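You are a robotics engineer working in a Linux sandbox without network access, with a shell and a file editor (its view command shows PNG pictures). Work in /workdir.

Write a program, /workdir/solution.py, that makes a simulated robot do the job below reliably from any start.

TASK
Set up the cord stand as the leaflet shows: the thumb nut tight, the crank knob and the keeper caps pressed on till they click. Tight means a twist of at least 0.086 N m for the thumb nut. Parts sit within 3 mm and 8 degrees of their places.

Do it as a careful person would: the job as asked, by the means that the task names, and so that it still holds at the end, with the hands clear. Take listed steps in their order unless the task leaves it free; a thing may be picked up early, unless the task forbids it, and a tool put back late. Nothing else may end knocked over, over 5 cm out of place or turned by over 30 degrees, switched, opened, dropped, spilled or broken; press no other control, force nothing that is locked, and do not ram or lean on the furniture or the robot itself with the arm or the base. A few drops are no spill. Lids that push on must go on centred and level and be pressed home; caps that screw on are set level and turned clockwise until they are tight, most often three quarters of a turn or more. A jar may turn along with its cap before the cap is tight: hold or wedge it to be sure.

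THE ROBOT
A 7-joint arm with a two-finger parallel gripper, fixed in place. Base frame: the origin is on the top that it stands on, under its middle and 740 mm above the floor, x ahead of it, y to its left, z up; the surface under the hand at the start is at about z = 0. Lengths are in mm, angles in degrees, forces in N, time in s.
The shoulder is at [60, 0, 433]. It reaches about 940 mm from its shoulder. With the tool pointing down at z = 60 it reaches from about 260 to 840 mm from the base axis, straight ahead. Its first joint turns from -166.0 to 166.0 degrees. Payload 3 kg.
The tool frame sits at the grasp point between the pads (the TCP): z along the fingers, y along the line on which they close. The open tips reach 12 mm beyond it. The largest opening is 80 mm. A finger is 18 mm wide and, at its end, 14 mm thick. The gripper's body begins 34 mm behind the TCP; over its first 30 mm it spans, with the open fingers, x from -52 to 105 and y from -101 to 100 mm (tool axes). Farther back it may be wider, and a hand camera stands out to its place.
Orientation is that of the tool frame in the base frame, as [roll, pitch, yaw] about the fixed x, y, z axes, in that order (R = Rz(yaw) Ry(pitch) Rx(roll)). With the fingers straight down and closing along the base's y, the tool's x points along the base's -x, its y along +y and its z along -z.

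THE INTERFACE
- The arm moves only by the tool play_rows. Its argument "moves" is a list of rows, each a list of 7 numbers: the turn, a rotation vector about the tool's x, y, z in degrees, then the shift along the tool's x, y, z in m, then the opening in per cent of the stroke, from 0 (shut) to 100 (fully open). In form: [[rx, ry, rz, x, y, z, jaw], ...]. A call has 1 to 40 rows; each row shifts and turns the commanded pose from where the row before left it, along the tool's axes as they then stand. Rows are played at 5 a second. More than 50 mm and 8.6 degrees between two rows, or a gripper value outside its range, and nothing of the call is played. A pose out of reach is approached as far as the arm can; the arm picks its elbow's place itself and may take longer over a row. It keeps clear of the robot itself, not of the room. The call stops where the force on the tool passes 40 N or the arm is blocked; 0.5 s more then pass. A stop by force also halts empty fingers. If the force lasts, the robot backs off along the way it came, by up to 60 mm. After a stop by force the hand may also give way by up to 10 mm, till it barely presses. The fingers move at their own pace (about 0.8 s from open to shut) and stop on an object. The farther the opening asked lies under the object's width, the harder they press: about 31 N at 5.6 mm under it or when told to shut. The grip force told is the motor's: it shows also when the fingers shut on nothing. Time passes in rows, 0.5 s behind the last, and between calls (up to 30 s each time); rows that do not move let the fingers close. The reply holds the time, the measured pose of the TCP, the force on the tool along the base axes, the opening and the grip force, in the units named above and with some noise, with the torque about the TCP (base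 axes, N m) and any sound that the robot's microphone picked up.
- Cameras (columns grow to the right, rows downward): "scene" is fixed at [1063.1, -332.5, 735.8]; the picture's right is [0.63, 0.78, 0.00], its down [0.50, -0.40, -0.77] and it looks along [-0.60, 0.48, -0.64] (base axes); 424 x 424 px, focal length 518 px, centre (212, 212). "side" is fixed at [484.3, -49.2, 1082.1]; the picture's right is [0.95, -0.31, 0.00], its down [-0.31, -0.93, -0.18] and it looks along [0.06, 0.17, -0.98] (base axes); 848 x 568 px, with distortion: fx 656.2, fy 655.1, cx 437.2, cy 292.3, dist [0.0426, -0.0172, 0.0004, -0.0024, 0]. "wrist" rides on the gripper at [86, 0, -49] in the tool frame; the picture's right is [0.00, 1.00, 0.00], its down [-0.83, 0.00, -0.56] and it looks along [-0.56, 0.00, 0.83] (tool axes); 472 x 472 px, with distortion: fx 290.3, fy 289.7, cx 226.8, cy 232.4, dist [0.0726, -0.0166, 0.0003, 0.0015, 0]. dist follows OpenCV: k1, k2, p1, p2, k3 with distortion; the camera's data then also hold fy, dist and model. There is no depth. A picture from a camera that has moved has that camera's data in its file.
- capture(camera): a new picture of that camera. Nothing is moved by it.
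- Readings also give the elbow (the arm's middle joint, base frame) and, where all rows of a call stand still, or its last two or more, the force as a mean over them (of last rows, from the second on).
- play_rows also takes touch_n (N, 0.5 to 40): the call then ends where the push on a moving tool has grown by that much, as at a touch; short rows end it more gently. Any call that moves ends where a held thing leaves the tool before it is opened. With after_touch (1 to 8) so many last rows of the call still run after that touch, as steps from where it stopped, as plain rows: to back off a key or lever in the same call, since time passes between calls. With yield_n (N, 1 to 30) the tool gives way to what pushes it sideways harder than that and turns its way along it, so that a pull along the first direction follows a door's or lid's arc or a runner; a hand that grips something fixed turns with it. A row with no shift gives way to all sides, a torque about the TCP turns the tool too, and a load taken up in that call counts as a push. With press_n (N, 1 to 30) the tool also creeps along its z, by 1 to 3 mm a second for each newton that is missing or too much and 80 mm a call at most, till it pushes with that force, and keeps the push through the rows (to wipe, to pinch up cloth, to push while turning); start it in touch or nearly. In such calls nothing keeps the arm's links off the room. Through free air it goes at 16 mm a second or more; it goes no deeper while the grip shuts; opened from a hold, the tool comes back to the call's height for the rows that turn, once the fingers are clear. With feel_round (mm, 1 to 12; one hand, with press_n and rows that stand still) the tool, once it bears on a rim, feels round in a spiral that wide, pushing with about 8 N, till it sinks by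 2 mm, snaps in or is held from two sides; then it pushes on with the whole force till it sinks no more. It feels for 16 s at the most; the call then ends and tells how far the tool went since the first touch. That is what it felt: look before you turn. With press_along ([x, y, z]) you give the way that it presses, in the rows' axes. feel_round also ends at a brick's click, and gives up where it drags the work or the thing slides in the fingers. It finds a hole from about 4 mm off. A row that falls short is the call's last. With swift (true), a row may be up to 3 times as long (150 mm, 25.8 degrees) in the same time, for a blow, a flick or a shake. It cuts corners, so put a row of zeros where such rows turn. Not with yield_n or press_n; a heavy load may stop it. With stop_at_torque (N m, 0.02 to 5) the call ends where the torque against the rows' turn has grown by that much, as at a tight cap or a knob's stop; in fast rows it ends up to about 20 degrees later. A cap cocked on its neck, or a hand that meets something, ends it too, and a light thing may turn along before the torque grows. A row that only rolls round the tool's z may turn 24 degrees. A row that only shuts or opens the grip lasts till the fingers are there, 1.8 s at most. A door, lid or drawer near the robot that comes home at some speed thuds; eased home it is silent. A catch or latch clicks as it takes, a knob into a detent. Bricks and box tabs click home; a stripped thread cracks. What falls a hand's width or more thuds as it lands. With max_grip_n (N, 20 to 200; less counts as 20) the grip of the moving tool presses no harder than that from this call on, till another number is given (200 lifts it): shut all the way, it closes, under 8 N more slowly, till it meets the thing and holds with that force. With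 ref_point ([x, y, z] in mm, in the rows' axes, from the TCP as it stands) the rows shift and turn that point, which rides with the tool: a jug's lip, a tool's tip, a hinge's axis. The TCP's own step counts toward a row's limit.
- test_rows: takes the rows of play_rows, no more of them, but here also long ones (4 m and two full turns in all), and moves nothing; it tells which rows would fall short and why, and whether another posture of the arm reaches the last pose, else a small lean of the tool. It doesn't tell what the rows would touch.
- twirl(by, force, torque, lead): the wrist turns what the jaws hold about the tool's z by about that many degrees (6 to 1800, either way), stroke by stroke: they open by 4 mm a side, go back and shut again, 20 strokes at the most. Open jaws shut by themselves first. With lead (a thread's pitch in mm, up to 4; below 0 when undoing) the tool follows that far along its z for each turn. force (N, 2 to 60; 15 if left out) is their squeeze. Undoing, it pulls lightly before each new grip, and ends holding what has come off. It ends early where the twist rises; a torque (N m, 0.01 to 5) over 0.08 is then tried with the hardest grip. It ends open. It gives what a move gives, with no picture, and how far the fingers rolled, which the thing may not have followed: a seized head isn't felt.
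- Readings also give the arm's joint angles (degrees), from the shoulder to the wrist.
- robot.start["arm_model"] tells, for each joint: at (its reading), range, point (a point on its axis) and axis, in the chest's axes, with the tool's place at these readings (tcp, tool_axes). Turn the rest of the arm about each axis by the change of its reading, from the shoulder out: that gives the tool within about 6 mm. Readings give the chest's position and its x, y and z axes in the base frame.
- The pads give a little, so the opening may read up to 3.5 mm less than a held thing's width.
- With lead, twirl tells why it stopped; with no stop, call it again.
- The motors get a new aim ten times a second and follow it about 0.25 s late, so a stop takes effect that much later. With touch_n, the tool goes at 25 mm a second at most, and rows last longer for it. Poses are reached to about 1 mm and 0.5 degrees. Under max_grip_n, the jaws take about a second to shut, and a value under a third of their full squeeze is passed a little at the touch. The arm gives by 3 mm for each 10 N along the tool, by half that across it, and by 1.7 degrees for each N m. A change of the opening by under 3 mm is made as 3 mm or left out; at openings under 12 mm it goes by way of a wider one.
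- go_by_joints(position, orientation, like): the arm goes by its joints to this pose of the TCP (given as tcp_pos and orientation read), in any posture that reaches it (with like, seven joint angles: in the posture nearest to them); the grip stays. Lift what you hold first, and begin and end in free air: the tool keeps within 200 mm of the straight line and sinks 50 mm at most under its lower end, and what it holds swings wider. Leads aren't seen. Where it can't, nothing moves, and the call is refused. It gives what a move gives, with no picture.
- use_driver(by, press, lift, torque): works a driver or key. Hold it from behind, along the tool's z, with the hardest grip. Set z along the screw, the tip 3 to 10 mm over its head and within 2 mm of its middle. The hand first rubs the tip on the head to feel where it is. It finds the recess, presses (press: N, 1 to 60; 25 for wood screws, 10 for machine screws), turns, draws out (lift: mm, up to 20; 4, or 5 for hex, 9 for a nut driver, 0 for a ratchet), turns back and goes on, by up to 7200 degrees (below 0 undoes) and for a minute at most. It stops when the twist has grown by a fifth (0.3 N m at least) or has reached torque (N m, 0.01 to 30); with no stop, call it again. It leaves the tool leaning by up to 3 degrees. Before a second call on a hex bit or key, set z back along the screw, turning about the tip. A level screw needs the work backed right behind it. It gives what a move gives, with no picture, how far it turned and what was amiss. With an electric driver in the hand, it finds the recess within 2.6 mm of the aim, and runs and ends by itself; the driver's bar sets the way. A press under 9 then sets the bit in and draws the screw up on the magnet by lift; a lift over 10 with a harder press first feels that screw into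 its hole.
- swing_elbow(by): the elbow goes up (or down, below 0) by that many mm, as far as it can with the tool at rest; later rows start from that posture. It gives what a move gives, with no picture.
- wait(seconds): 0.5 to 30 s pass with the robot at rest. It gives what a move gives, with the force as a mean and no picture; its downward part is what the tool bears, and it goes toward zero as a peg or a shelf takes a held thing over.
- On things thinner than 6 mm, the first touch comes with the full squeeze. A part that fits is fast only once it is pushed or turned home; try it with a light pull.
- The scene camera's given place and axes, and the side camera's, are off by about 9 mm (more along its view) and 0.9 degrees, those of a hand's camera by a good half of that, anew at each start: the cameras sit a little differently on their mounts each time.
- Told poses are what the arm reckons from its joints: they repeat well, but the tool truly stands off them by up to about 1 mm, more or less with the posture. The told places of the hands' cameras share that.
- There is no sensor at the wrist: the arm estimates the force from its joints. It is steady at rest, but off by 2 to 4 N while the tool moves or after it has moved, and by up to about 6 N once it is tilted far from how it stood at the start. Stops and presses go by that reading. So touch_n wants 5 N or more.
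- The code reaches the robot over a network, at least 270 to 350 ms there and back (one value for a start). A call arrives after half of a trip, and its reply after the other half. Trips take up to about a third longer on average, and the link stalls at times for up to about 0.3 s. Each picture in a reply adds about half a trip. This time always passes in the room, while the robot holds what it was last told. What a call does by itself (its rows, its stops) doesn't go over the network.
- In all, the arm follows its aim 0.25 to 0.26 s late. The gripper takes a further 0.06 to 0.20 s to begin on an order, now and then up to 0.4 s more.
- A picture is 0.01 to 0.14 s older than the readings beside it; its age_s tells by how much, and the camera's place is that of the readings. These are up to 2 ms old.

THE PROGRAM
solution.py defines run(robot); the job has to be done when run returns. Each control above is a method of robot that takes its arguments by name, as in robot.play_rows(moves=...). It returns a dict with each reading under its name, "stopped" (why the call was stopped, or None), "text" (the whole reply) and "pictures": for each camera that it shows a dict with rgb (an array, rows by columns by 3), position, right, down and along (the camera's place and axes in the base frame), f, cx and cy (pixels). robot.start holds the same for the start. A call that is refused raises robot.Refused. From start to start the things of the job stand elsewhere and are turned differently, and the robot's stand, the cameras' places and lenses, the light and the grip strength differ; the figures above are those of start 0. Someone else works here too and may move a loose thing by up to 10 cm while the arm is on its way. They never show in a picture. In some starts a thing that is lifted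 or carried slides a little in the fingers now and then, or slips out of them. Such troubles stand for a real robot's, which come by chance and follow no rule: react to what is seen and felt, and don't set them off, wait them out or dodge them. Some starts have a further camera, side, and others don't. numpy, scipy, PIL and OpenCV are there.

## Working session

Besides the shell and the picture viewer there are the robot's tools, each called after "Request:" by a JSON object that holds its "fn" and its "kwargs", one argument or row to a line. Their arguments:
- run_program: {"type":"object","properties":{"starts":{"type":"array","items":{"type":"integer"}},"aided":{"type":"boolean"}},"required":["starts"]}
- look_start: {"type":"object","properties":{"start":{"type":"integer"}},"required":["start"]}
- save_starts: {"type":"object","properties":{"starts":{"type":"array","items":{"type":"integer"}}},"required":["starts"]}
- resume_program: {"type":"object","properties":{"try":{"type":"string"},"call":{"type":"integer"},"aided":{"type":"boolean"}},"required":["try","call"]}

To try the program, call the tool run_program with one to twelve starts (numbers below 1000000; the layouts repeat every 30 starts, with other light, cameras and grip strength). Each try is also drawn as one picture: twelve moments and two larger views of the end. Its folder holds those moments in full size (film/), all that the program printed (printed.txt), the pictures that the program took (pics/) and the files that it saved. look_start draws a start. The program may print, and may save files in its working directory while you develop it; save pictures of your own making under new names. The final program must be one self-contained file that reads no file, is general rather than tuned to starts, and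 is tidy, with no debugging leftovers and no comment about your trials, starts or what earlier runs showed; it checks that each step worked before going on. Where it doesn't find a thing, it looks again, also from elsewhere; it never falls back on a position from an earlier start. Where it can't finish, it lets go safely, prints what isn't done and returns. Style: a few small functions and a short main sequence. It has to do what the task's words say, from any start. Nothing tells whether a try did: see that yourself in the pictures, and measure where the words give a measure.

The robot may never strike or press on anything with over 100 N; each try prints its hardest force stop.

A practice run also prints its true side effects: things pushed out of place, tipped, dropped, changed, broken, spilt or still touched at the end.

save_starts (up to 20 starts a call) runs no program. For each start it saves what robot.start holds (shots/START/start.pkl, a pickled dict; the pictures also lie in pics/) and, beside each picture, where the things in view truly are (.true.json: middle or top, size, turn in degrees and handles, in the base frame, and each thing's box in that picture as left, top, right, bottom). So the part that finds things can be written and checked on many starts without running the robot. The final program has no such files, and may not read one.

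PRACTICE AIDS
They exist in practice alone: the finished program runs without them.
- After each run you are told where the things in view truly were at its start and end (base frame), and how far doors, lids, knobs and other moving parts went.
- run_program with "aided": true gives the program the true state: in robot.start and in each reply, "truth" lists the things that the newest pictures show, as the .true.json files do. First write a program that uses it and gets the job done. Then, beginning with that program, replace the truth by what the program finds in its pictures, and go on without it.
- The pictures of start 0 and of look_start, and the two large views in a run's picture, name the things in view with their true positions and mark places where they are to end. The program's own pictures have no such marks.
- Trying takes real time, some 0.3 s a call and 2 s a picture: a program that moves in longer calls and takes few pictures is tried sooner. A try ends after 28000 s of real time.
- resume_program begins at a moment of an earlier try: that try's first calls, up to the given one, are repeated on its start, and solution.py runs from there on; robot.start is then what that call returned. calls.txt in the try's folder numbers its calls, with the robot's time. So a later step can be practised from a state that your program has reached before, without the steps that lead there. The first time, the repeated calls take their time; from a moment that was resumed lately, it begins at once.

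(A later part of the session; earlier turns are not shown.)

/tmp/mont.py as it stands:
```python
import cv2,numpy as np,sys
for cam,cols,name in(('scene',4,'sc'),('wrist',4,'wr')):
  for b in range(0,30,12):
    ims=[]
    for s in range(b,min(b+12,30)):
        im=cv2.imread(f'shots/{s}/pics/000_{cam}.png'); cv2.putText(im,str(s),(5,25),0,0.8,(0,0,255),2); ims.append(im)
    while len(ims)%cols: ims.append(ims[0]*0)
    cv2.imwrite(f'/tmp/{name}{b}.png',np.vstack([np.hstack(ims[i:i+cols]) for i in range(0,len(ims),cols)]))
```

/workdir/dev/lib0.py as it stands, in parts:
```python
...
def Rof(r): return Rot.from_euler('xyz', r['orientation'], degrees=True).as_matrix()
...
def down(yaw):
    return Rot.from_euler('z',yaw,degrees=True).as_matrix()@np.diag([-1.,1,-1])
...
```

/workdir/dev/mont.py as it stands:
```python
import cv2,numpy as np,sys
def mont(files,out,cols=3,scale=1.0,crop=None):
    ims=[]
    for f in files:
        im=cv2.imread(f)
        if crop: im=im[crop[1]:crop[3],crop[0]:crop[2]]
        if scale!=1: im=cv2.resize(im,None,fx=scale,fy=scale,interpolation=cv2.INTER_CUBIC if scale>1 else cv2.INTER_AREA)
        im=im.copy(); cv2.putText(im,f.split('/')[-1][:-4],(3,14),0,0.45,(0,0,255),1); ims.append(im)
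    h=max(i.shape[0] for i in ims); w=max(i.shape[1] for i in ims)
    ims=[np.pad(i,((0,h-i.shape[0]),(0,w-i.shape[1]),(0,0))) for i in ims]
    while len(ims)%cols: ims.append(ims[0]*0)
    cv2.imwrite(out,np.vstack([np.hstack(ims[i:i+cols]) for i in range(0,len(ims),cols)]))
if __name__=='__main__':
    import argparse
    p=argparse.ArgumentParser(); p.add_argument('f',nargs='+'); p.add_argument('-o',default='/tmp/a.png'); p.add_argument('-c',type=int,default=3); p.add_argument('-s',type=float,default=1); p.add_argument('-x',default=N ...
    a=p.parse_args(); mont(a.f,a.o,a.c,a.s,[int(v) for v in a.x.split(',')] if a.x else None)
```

View /tmp/a.png

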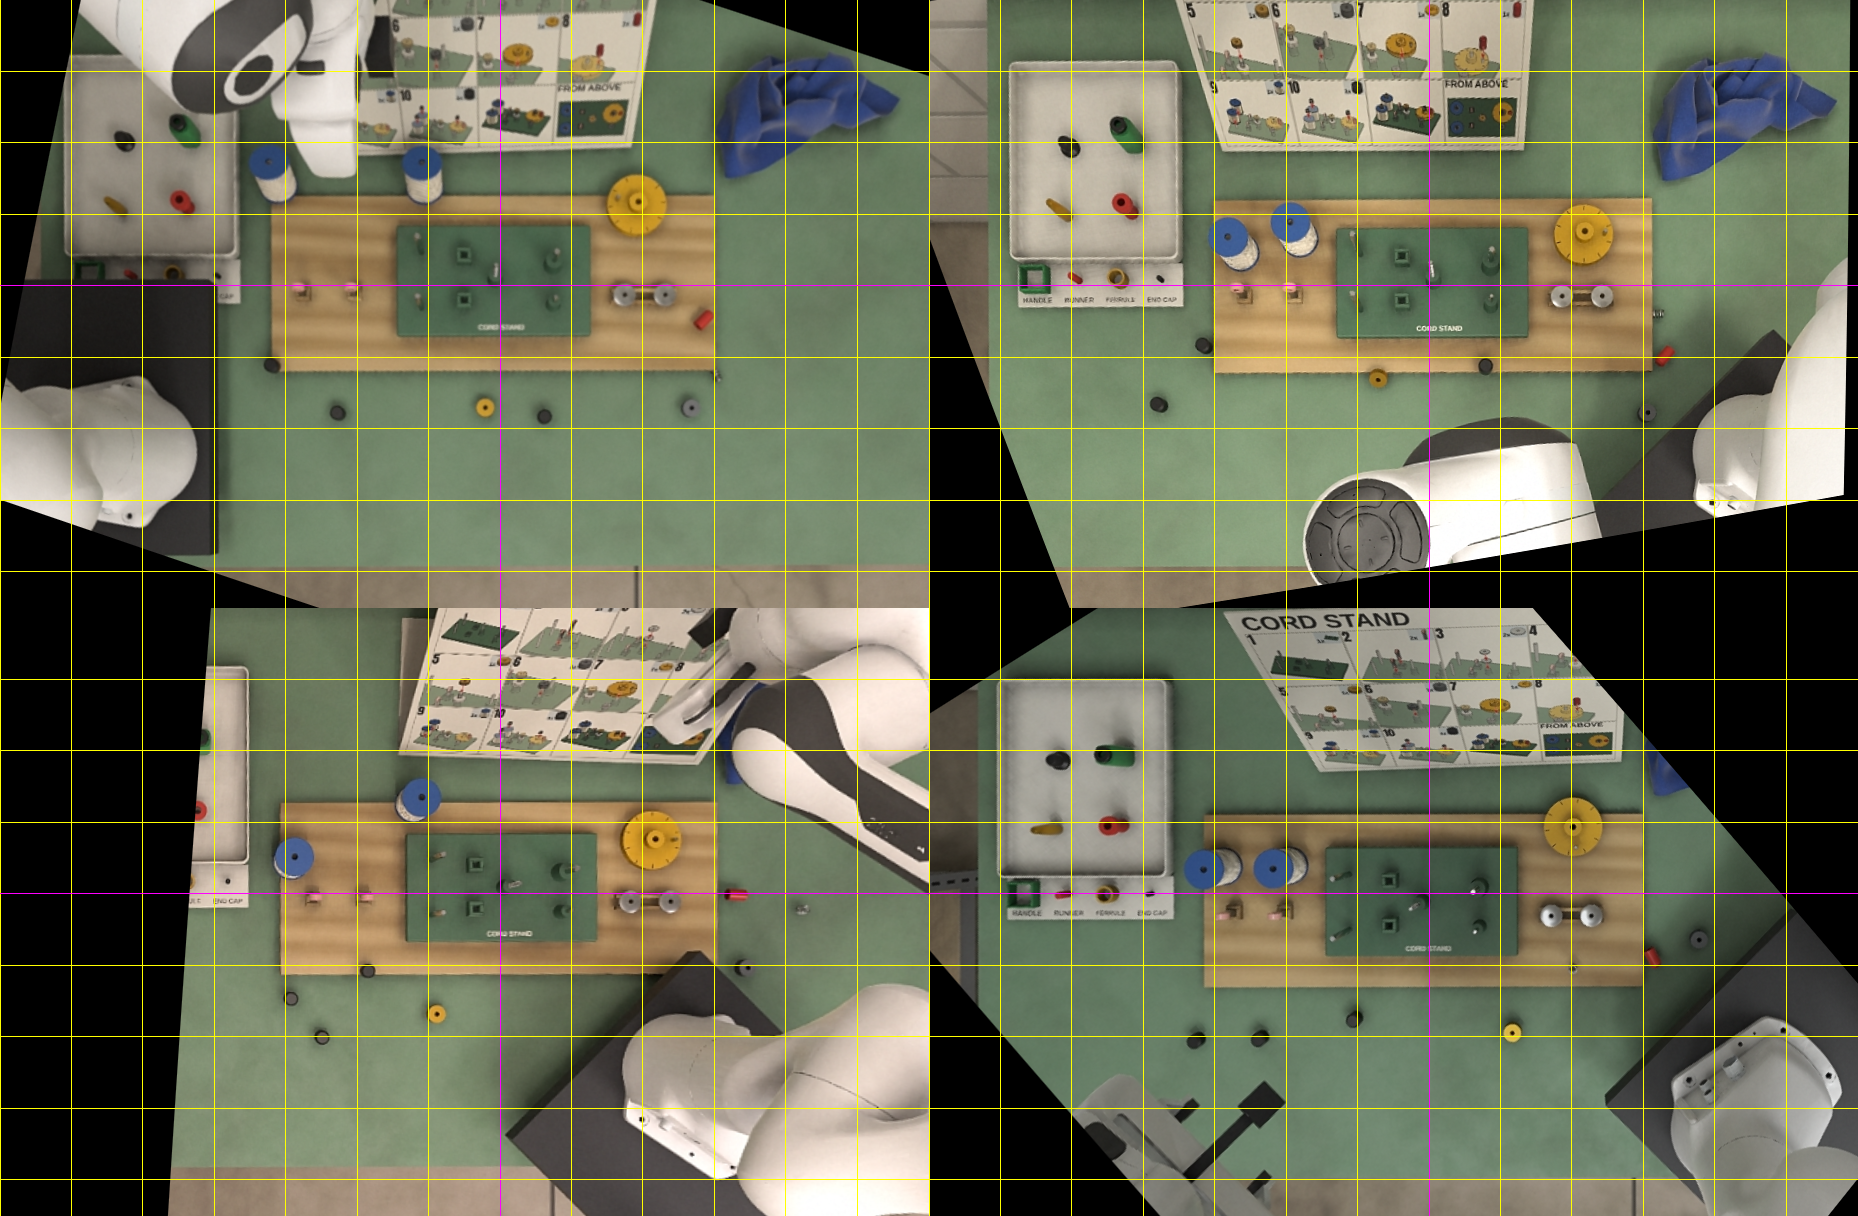

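View /tmp/b.png

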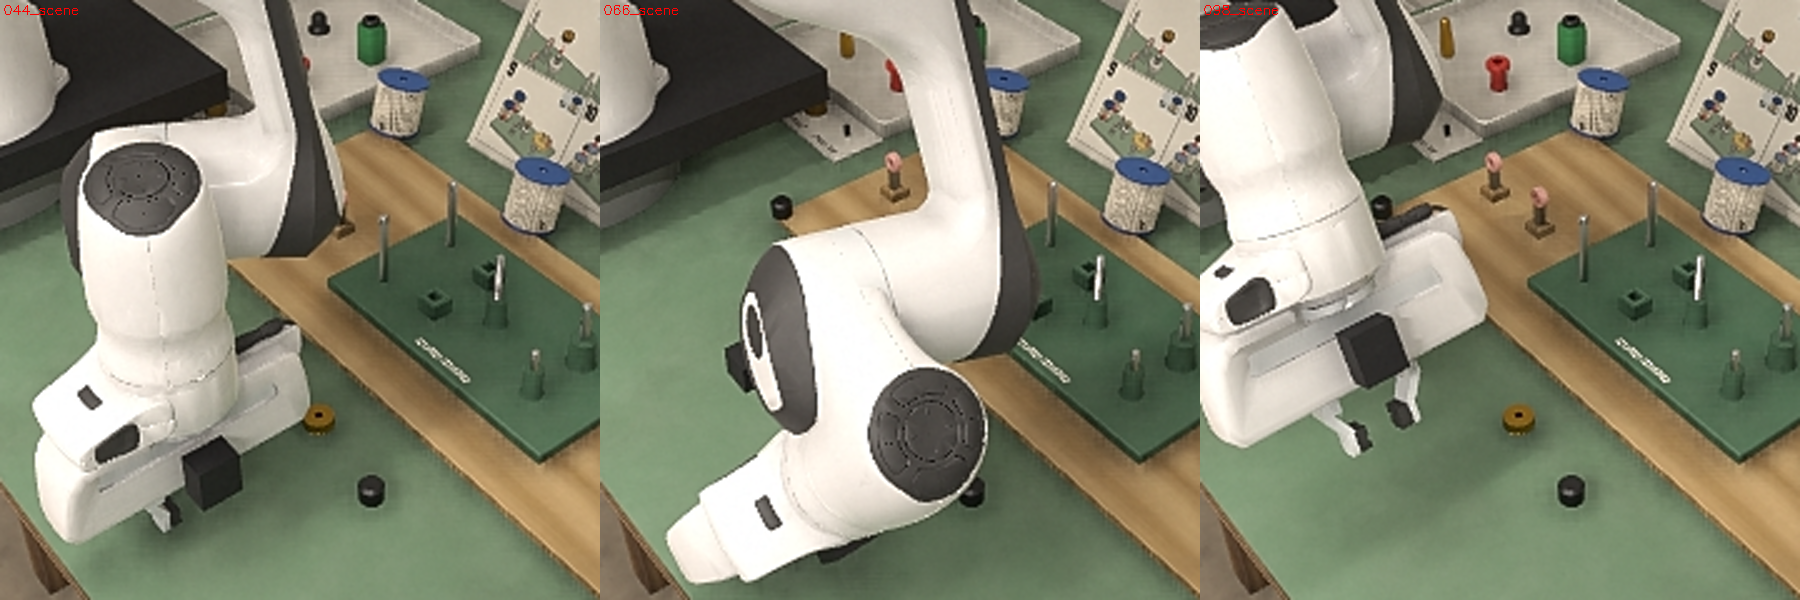

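```bash
cd /workdir; cat > dev/fit0.py <<'E'
import numpy as np,cv2,pickle,sys
from scipy.spatial.transform import Rotation as Rot
from scipy.optimize import least_squares
from scipy.ndimage import map_coordinates
np.set_printoptions(precision=2,suppress=True,linewidth=200)
class View:
    def __init__(s,c):
        s.c=c; s.R=np.array([c['right'],c['down'],c['along']]).T; s.p=np.array(c['position'])
        s.img=cv2.GaussianBlur(np.log(c['rgb'].astype(np.float32)+12),(0,0),0.8)
    def pose(s,fix): return s.R@Rot.from_rotvec(fix[3:]/100).as_matrix(), s.p+s.R@fix[:3]
    def proj(s,P,fix):
        R,p=s.pose(fix); d=(P-p)@R; c=s.c; z=np.maximum(d[...,2],1); x=d[...,0]/z; y=d[...,1]/z
        k1,k2,p1,p2,k3=c['dist']; r2=np.minimum(x*x+y*y,2.5); g=1+k1*r2+k2*r2*r2
        x,y=x*g+2*p1*x*y+p2*(r2+2*x*x), y*g+p1*(r2+2*y*y)+2*p2*x*y
        return np.stack([c['f']*x+c['cx'],c['fy']*y+c['cy']],-1)
    def ray(s,uv,fix):
        c=s.c; K=np.array([[c['f'],0,c['cx']],[0,c['fy'],c['cy']],[0,0,1]])
        xy=cv2.undistortPoints(np.array(uv,float).reshape(-1,1,2),K,np.array(c['dist'])).reshape(-1,2)
        R,p=s.pose(fix); d=np.c_[xy,np.ones(len(xy))]@R.T
        return p,d/np.linalg.norm(d,axis=1)[:,None]
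def line(a,b,n):
    a,b=np.array(a,float),np.array(b,float); t=(np.arange(n)+.5)/n
    return np.c_[a+(b-a)*t[:,None],np.tile((b-a)/np.linalg.norm(b-a),(n,1))]
def rect(x,y,hx,hy,z,n):
    c=[(x-hx,y-hy,z),(x+hx,y-hy,z),(x+hx,y+hy,z),(x-hx,y+hy,z)]
    return [line(c[i],c[(i+1)%4],n) for i in range(4)]
def circ(x,y,r,z,n=24):
    a=np.arange(n)*2*np.pi/n
    return np.c_[x+r*np.cos(a),y+r*np.sin(a),np.full(n,z),-np.sin(a),np.cos(a),0*a]
def sides(x,y,r,z0,z1,eye,n=8):
    d=np.array([eye[0]-x,eye[1]-y]); D=np.linalg.norm(d); a=np.arctan2(d[1],d[0]); b=np.arccos(min(r/D,1))
    return [line((x+r*np.cos(a+s*b),y+r*np.sin(a+s*b),z0),(x+r*np.cos(a+s*b),y+r*np.sin(a+s*b),z1),n) for s in(1,-1)]
def snap(v,E,fix,reach,thr=0.05):
    uv=v.proj(E[:,:3],fix); t=v.proj(E[:,:3]+.1*E[:,3:],fix)-uv; t/=np.linalg.norm(t,axis=1)[:,None]+1e-9; n=np.c_[-t[:,1],t[:,0]]
    s=np.arange(-reach-1,reach+1.01,.5)
    prof=0
    for k in(-1.5,0,1.5):
        q=(uv[:,None]+n[:,None]*s[:,None]+k*t[:,None]).astype(np.float32)
        prof=prof+cv2.remap(v.img,q[...,0],q[...,1],cv2.INTER_LINEAR,borderMode=cv2.BORDER_REPLICATE)/3
    g=np.linalg.norm(prof[:,2:]-prof[:,:-2],axis=2); s=s[1:-1]
    i=np.argmax(g[:,1:-1],1)+1; k=np.arange(len(i)); a,b,c=g[k,i-1],g[k,i],g[k,i+1]
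    off=s[i]+.25*(a-c)/np.minimum(a-2*b+c,-1e-6)
    ok=(b>=a)&(b>=c)&(b>thr)&(uv.min(1)>5)&(uv.max(1)<466)&~((uv[:,1]>312)&((uv[:,0]<108)|(uv[:,0]>350)))
    return uv+n*off[:,None],n,ok
E
cat > dev/m1.py <<'E'
from fit0 import *
log=pickle.load(open('/workdir/runs/005_start0/log.pkl','rb'))
V=[View(c) for r,c in log[:14]]
O=np.array([505,235,0,0,0,0.])
def far(lines,eye):
    return [l for l in lines if np.dot(np.array([l[0,4],-l[0,3]]),eye[:2]-l[0,:2])<-10]
def model(g,eye):
    E=far(rect(0,0,g['px'],g['py'],g['pz'],30),eye)+far(rect(0,0,305,120,9,40),eye)
    return np.vstack(E)+O
g=dict(px=132,py=75,pz=20)
fix=np.zeros(6); keys=list(g)
for reach in(12,8,4,2,2):
    S=[snap(v,model(g,v.p-O[:3]),fix,reach) for v in V]
    def res(x):
        gg=dict(zip(keys,x[6:]))
        return np.concatenate([((v.proj(model(gg,v.p-O[:3])[:,:3],x[:6])-q)*n).sum(1)[ok] for v,(q,n,ok) in zip(V,S)])
    r=least_squares(res,np.r_[fix,[g[k] for k in keys]],loss='cauchy',f_scale=reach/5)
    fix=r.x[:6]; g=dict(zip(keys,r.x[6:])); print(reach,r.x,np.median(abs(r.fun)),len(r.fun))
np.save('/tmp/fix.npy',fix)
ims=[]
for v in V[:3]+V[11:13]+[V[8]]:
    im=cv2.resize(v.c['rgb'][...,::-1],None,fx=2,fy=2,interpolation=cv2.INTER_CUBIC); ims.append(im)
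cv2.imwrite('/tmp/a.png',np.vstack([np.hstack([ims[0],ims[2]]),np.hstack([ims[4],ims[5]])]))
E
cd dev; python3 m1.py
```

```text
Traceback (most recent call last):
  File "/workdir/dev/m1.py", line 17, in <module>
    r=least_squares(res,np.r_[fix,[g[k] for k in keys]],loss='cauchy',f_scale=reach/5)
  File "/workdir/dev/m1.py", line 16, in res
    return np.concatenate([((v.proj(model(gg,v.p-O[:3])[:,:3],x[:6])-q)*n).sum(1)[ok] for v,(q,n,ok) in zip(V,S)])
                             ~~~~~~~~~~~~~~~~~~~~~~~~~~~~~~~~~~~~~~~^~
ValueError: operands could not be broadcast together with shapes (220,2) (250,2) 
```

View /tmp/a.png

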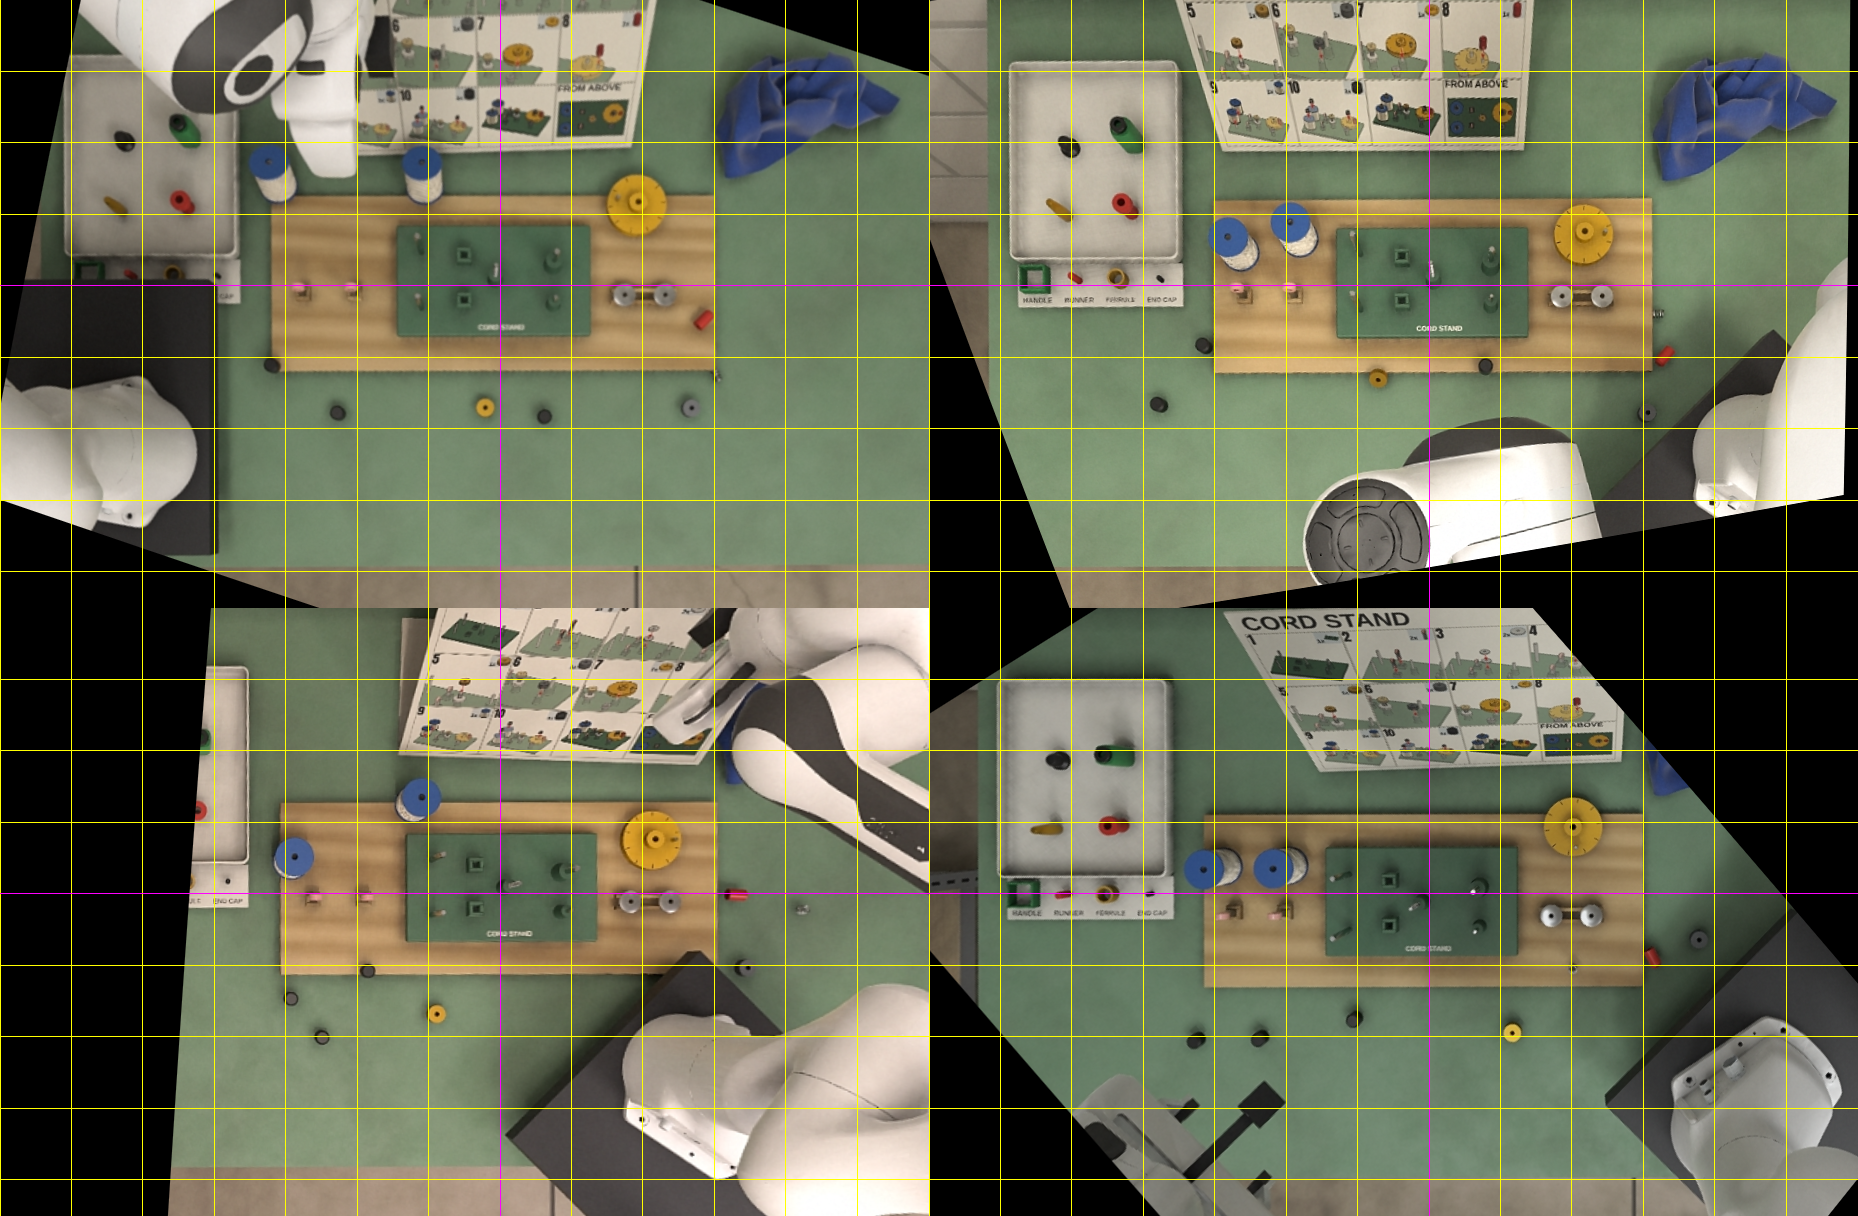

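```bash
cd /workdir/dev; python3 - <<'E'
s=open('m1.py').read()
s=s.replace("""def far(lines,eye):
    return [l for l in lines if np.dot(np.array([l[0,4],-l[0,3]]),eye[:2]-l[0,:2])<-10]""","""def far(lines,eye,ref):
    return [l for l,k in zip(lines,ref) if np.dot(np.array([k[0,4],-k[0,3]]),eye[:2]-k[0,:2])<-10]""")
s=s.replace("g['pz'],30),eye)","g['pz'],30),eye,rect(0,0,132,75,0,2))").replace("9,40),eye)","9,40),eye,rect(0,0,305,120,0,2))")
s=s[:s.index('ims=[]')]
open('m1.py','w').write(s)
E
python3 m1.py
```

```text
12 [  0.08   7.26   8.65   0.    -0.29  -0.75 131.52  74.4   22.7 ] 0.31223610811540603 1454
8 [  0.12   7.19   8.8   -0.04  -0.33  -0.83 131.68  74.61  22.44] 0.26844733041158775 1442
4 [  0.1    7.17   8.78  -0.04  -0.32  -0.83 131.75  74.7   22.32] 0.24097666645102714 1417
2 [  0.08   7.18   8.77  -0.03  -0.32  -0.82 131.77  74.76  22.25] 0.22250768917726327 1402
2 [  0.08   7.19   8.77  -0.03  -0.32  -0.82 131.77  74.76  22.25] 0.22153989216069958 1400
```

```bash
cd /workdir/dev; cat > m2.py <<'E'
from fit0 import *
log=pickle.load(open('/workdir/runs/005_start0/log.pkl','rb'))
V=[View(c) for r,c in log]; fix=np.load('/tmp/fix.npy')
def tri(obs):
    A=np.zeros((3,3));b=np.zeros(3)
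    for i,uv in obs:
        p,d=V[i].ray([uv],fix); M=np.eye(3)-np.outer(d[0],d[0]); A+=M; b+=M@p
    return np.linalg.solve(A,b)-[505,235,0]
print('stud',tri([(0,(229,240)),(2,(224,237)),(12,(301/1.3,302/1.3))]))
print('wheel',tri([(0,(257,324)),(2,(87,256)),(12,(469/1.3,258/1.3))]))
print('roller',tri([(0,(183,303)),(2,(73,152)),(12,(433/1.3,327/1.3))]))
print('sp1',tri([(8,(100,211)),(2,(458,162)),(12,(114/1.3,356/1.3))]))
print('sp2',tri([(8,(351,212)),(2,(398,290)),(12,(66/1.3,223/1.3))]))
print('so1',tri([(0,(180,127)),(2,(295,143)),(12,(236/1.3,292/1.3))]))
print('so2',tri([(0,(283,127)),(2,(283,228)),(12,(227/1.3,201/1.3))]))
E
python3 m2.py; cd ..; python3 dev/mont.py runs/005_start0/pics/0{15,19,26,29}_wrist.png -c 2 -s 2.4 -x 40,30,400,330
```

```text
stud [ 2.23 -0.24 92.96]
wheel [80.53 19.82 83.78]
roller [ 80.25 -34.31  66.11]
sp1 [-97.62 -38.44  91.3 ]
sp2 [-97.84  37.82  91.57]
so1 [-39.94 -30.63  36.72]
so2 [-39.99  30.44  37.33]
```

View /tmp/a.png

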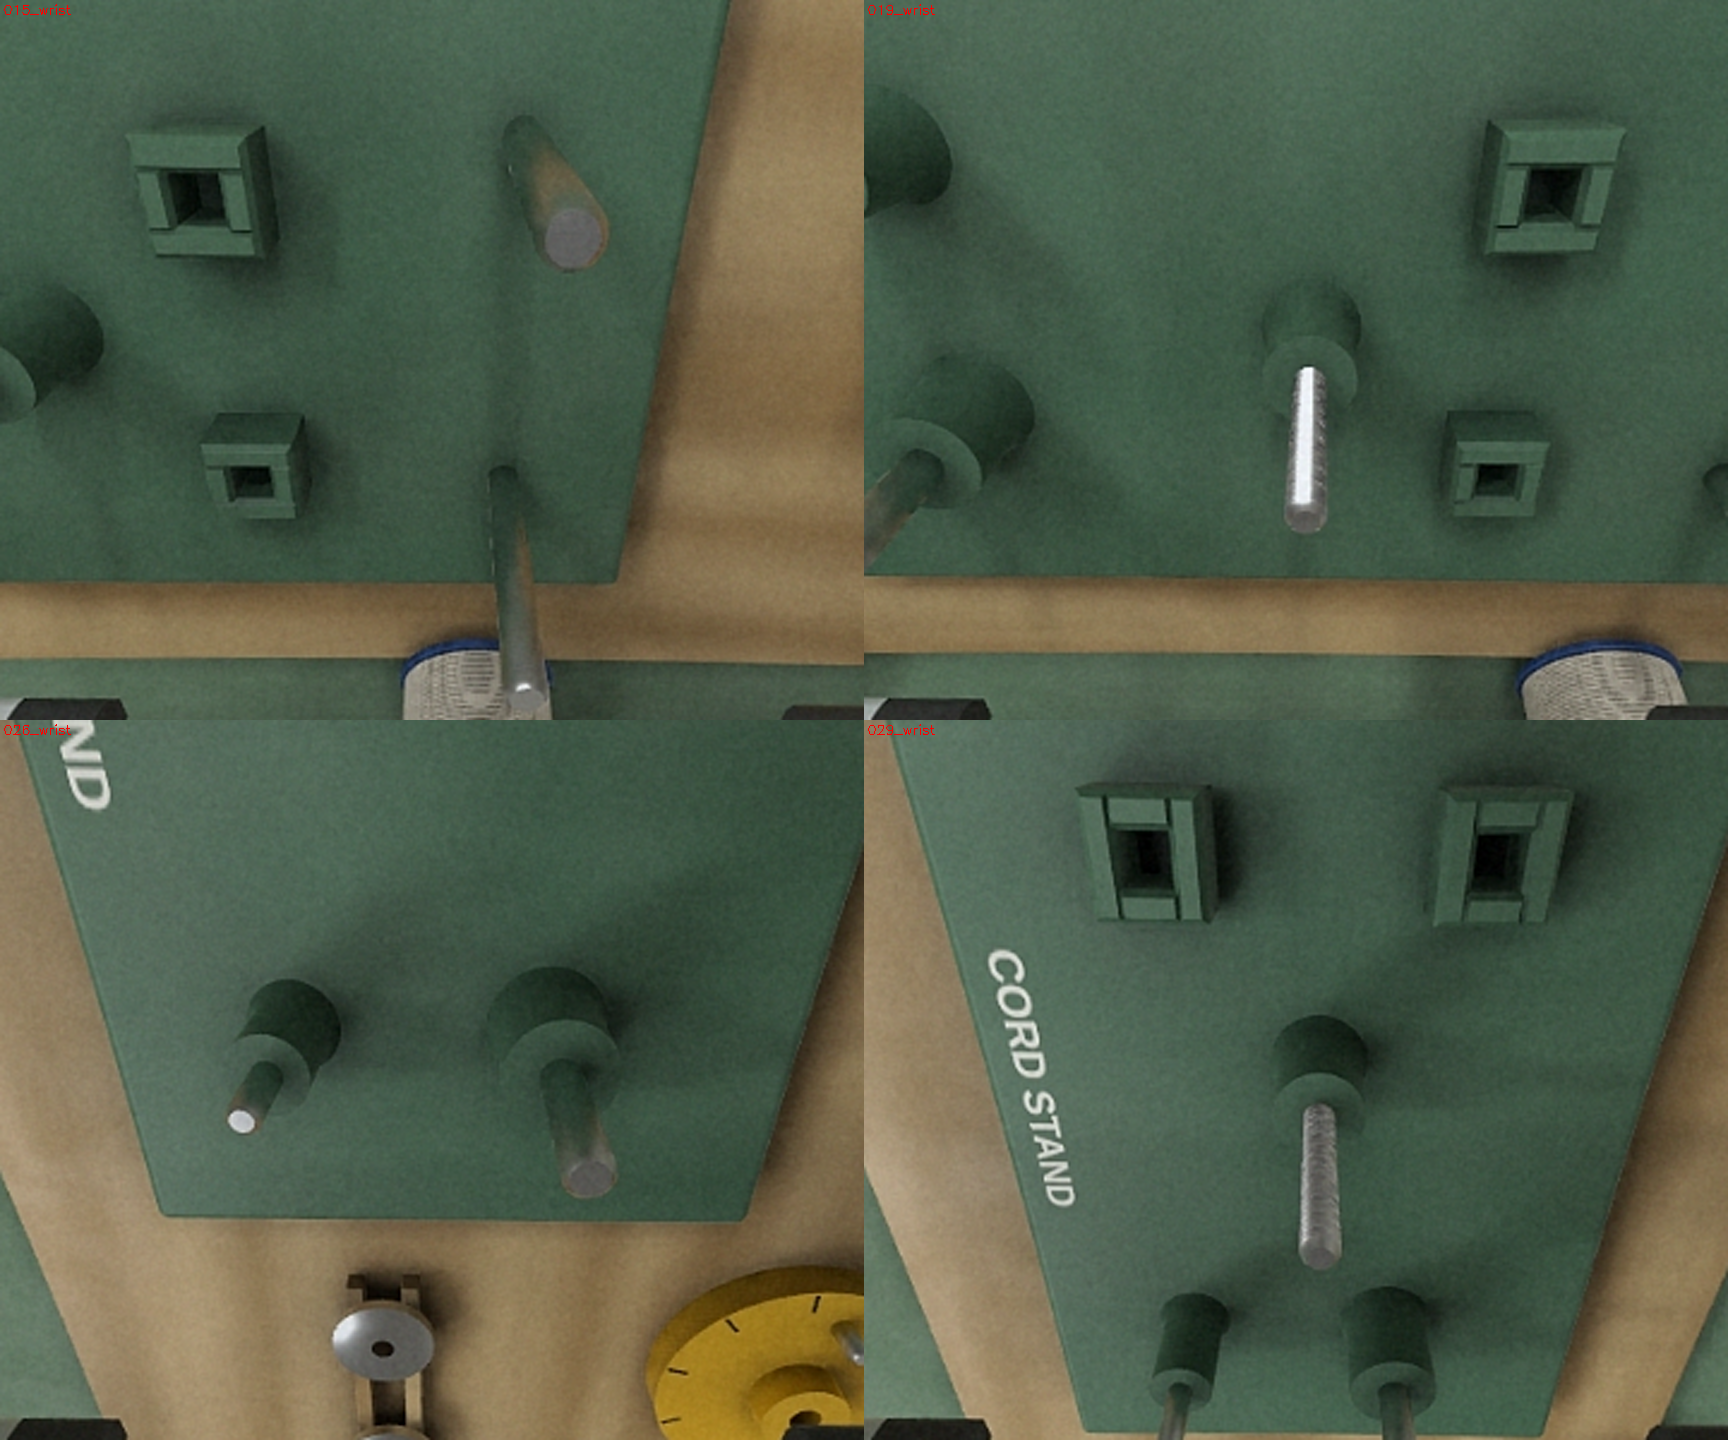

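```bash
cd /workdir/dev; cat > m3.py <<'E'
from fit0 import *
log=pickle.load(open('/workdir/runs/005_start0/log.pkl','rb'))
V=[View(c) for r,c in log[:14]]; fix=np.load('/tmp/fix.npy')
O=np.array([505,235,0,0,0,0.])
def far(lines,eye,ref):
    return [l for l,k in zip(lines,ref) if np.dot(np.array([k[0,4],-k[0,3]]),eye[:2]-k[0,:2])<-10]
g=dict(px=131.8,py=74.8,pz=22.3,dx=0,dy=0,sx=2,sy=0,sz=93,sr=3,sh=55,sR=8,wx=80,wy=20,wz=84,wr=4,wh=53,wR=10,rx=80,ry=-34,rz=66,rr=3,rh=50,rR=7,ax=-98,ay=38,az=91.5,ar=4,ox=-40,oy=30,oz=37,ow=10,oi=4.5,oh=35)
def farhalf(x,y,r,z,eye,lim=0):
    a=np.arctan2(y-eye[1],x-eye[0])+np.linspace(-1.3,1.3,10)+lim
    return np.c_[x+r*np.cos(a),y+r*np.sin(a),np.full(10,z),-np.sin(a),np.cos(a),0*a]
def model(g,eye):
    E=far(rect(0,0,g['px'],g['py'],g['pz'],30),eye,rect(0,0,132,75,0,2))+far(rect(0,0,305,120,9,40),eye,rect(0,0,305,120,0,2))
    for k in 'swr':
        x,y,z,r,h,R=[g[k+c] for c in 'xyzrhR']
        E+=sides(x,y,r,z-12,z-2,eye)+[circ(x,y,r-1,z,12),farhalf(x,y,R,h,eye,np.pi)]
    for s in(1,-1):
        x,y,z,r=g['ax'],s*g['ay'],g['az'],g['ar']
        E+=sides(x,y,r,z-22,z-2,eye)+[circ(x,y,r-1,z,12)]
        E+=rect(g['ox'],s*g['oy'],g['ow'],g['ow'],g['oz'],5)+rect(g['ox'],s*g['oy'],g['oi'],g['oi'],g['oh'],3)
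    return np.vstack(E)+O+[g['dx'],g['dy'],0,0,0,0]
keys=list(g)
for reach in(4,3,2,2,1.5,1.5):
    S=[snap(v,model(g,v.p-O[:3]),fix,reach) for v in V]
    def res(x):
        gg=dict(zip(keys,x[6:]))
        return np.concatenate([((v.proj(model(gg,v.p-O[:3])[:,:3],x[:6])-q)*n).sum(1)[ok] for v,(q,n,ok) in zip(V,S)])
    r=least_squares(res,np.r_[fix,[g[k] for k in keys]],loss='cauchy',f_scale=reach/4,max_nfev=8)
    fix=r.x[:6]; g=dict(zip(keys,r.x[6:]))
print(fix,np.median(abs(r.fun)),len(r.fun),{k:round(float(v),2) for k,v in g.items()})
np.save('/tmp/fix.npy',fix)
ims=[]
for v in [V[3],V[4],V[6],V[7]]:
    im=cv2.resize(v.c['rgb'][...,::-1],None,fx=2.4,fy=2.4,interpolation=cv2.INTER_CUBIC)
    for u in v.proj(model(g,v.p-O[:3])[:,:3],fix): cv2.circle(im,tuple(((u+.5)*2.4-.5).round().astype(int)),1,(0,0,255),-1)
    ims.append(im[72:760,96:900])
cv2.imwrite('/tmp/a.png',np.vstack([np.hstack(ims[:2]),np.hstack(ims[2:])]))
E
time python3 m3.py
```

```text
[-0.2   7.21  8.81 -0.04 -0.26 -0.81] 0.26322920714815373 3134 {'px': 131.84, 'py': 74.82, 'pz': 22.19, 'dx': 0.12, 'dy': -0.11, 'sx': 2.01, 'sy': 0.22, 'sz': 94.19, 'sr': 2.94, 'sh': 57.62, 'sR': 8.71, 'wx': 80.23, 'wy': 20.14, 'wz': 84.82, 'wr': 3.99, 'wh': 49.7, 'wR': 10.94, 'rx': 80.17, 'ry': -33.85, 'rz': 67.8, 'rr': 2.97, 'rh': 50.07, 'rR': 8.11, 'ax': -97.88, 'ay': 37.91, 'az': 92.26, 'ar': 3.96, 'ox': -39.84, 'oy': 30.04, 'oz': 38.06, 'ow': 9.83, 'oi': 4.34, 'oh': 38.39}
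real	0m43.927s
user	0m47.121s
sys	0m0.203s
```

View /tmp/a.png

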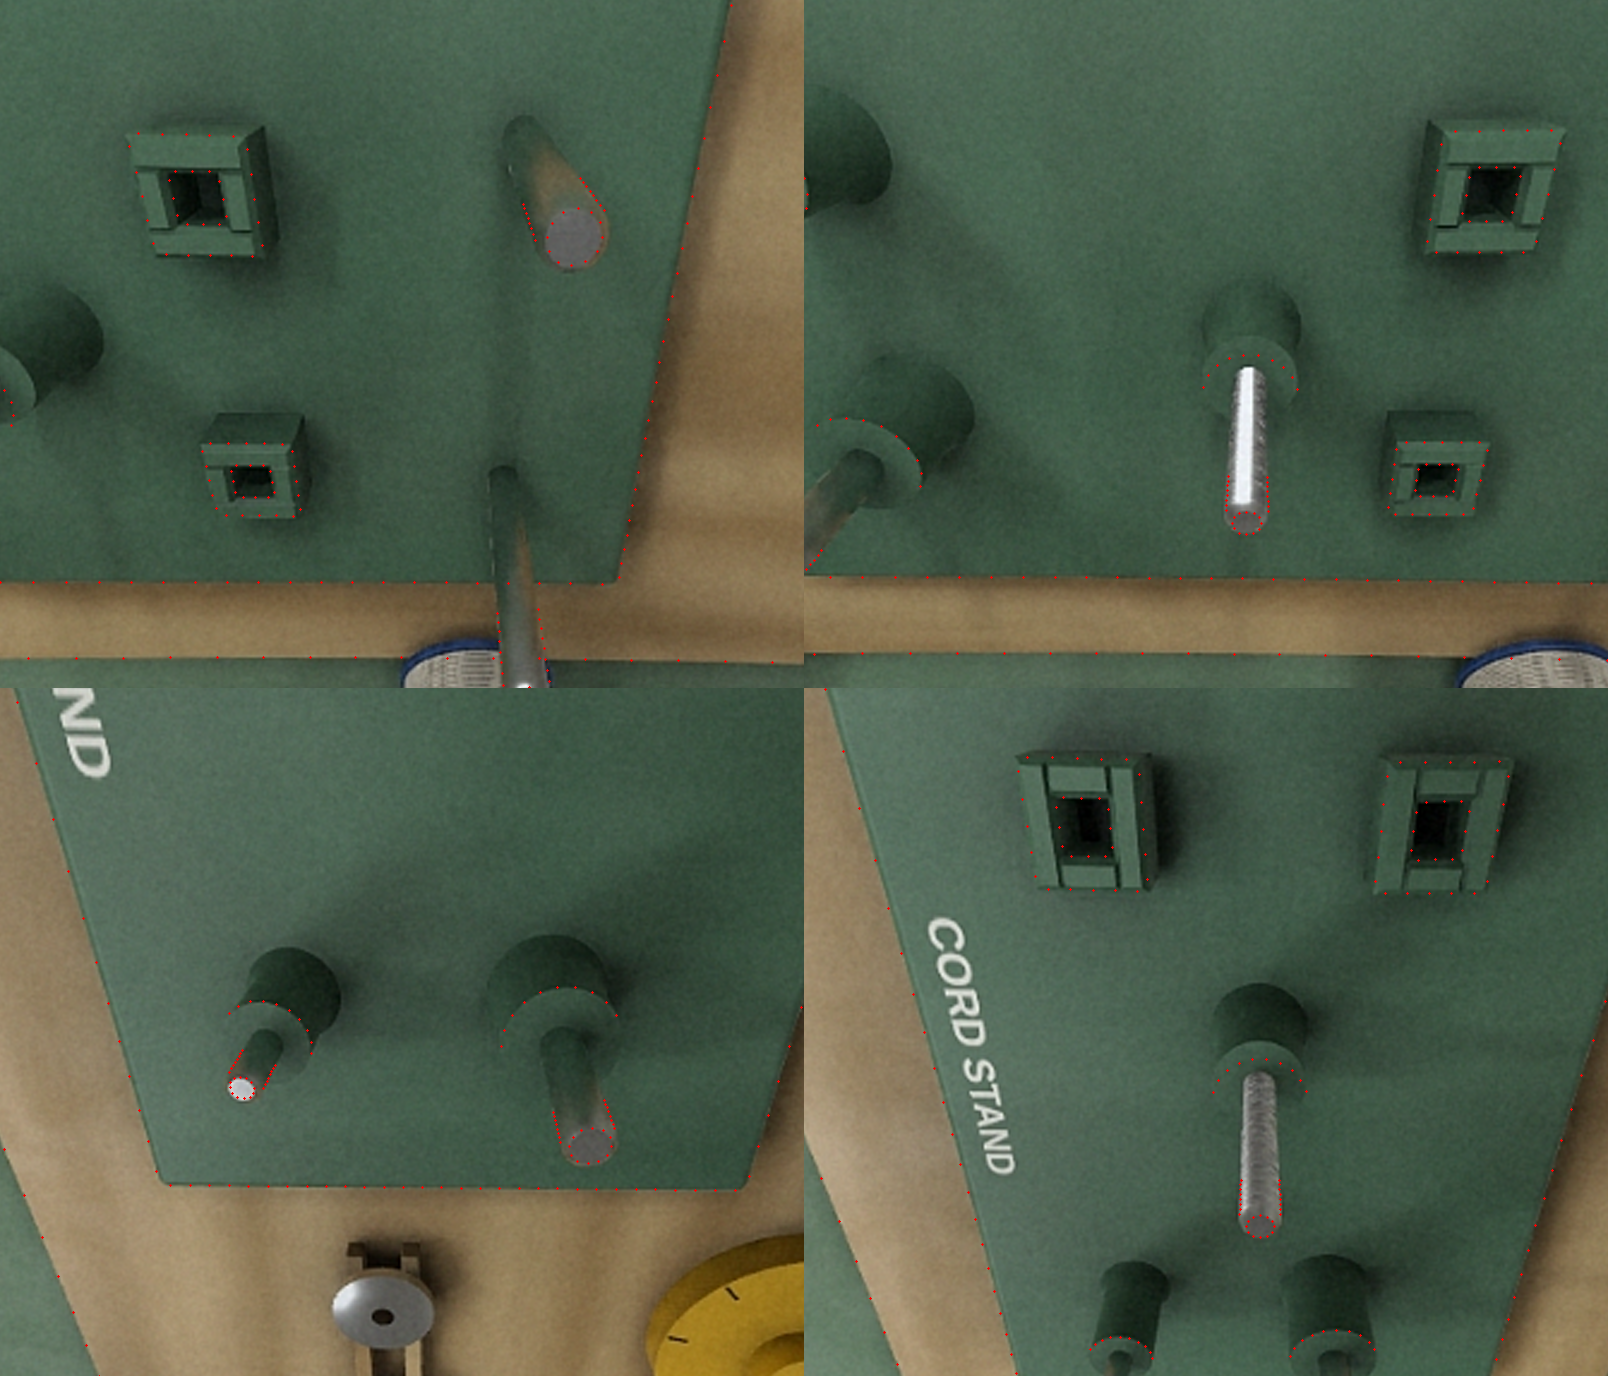

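```bash
cd /workdir; cat >> dev/lib0.py <<'E'
np.set_printoptions(precision=2,suppress=True,linewidth=200)
class Arm2(Arm):
    """tracks the commanded pose"""
    def __init__(s,robot):
        s.robot=robot; r=robot.start; s.r=r; s.p=np.array(r['tcp_pos'],float); s.R=Rof(r); s.jaw=r['finger_gap']/0.8
        s.jaw=min(s.jaw,100)
    def sync(s,r):
        s.r=r; s.p=np.array(r['tcp_pos'],float); s.R=Rof(r); return r
    def go(s,p,R=None,step=45,turn=8,jaw=None,**kw):
        if jaw is not None: s.jaw=jaw/0.8
        R=s.R if R is None else R; p=np.array(p,float)
        rows=s.rows(p,R,step,turn)
        for i in range(0,len(rows),40):
            r=s.robot.play_rows(moves=rows[i:i+40],**kw); s.r=r
            if r['stopped'] or 'out of reach' in r['text'] or 'press_n' in kw: return s.sync(r)
        s.p=p+0.25*(np.array(r['tcp_pos'])-p); s.R=R
        return r
    def grip(s,jaw,**kw):
        s.jaw=jaw/0.8; s.r=s.robot.play_rows(moves=[[0,0,0,0,0,0,s.jaw]],**kw); return s.r
    def show(s,t):
        r=s.r; ex=[l for l in r['text'].split('\n') if l.split(':')[0] not in('time','tcp_pos','orientation','force','ft_torque','finger_gap','gripper_force','joint angles','elbow','chest position','chest axes',"joints allow a turn about the tool's z of")]
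        print(t,r['time'],r['tcp_pos'],r['orientation'],'F',r['force'],'gap',r['finger_gap'],r['gripper_force'],[e[:150] for e in ex])
    def truth(s,name):
        for t in s.robot.capture(camera='scene')['truth']+s.robot.capture(camera='wrist')['truth']*0:
            if name in t['name']: print('    ',t['name'],t['centre'],t['yaw'],t['tilt'],t['foot_top_z'])
E
cat > solution.py <<'E'
import sys,os
sys.path.insert(0,'/workdir/dev')
from lib0 import *
O=np.array([505,235,0.])
def run(robot):
    a=Arm2(robot)
    a.go([400,220,200],down(0))
    for x,sy,off in((-190,30,0),(-260,-30,1.0)):
        e=O+[x,-15,0]
        a.go(e+[0,0,130],down(0),jaw=24); a.go(e+[0,0,75]); robot.capture(camera='wrist')
        a.go(e+[0,0,47],step=8); a.show('at eye'); a.grip(0); a.show('shut')
        a.go(e+[0,0,130],step=15); a.show('lifted'); a.truth('eye')
        s=O+[-40,sy+off,0]
        a.go(s+[0,0,140],down(90)); a.go(s+[0,0,82],step=15); a.show('hover'); a.truth('eye')
        a.go(s+[0,0,50],step=2,touch_n=8); a.show('touch'); a.truth('eye')
        a.go(s+[0,0,50],step=1,touch_n=20); a.show('push'); a.truth('eye')
        a.grip(24); a.go(s+[0,0,140]); a.truth('eye')
    for x,off in((178,0),(233,1.2)):
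        e=O+[x,-20,0]
        a.go(e+[0,0,140],down(0),jaw=44); a.go(e+[0,0,50]); robot.capture(camera='wrist')
        a.go(e+[0,0,25],step=8); a.show('at disc'); a.grip(0); a.show('shut')
        a.go(e+[0,0,130],step=15); a.show('lifted'); a.truth('disc')
        s=O+[2+off,0,0]
        a.go(s+[0,0,140],down(0)); a.go(s+[0,0,108],step=15); a.show('hover'); a.truth('disc')
        a.go(s+[0,0,55],step=2,touch_n=6); a.show('touch'); a.truth('disc')
        a.grip(40); a.go(s+[0,0,140]); a.truth('disc')
E
```

```text
(no output)
```

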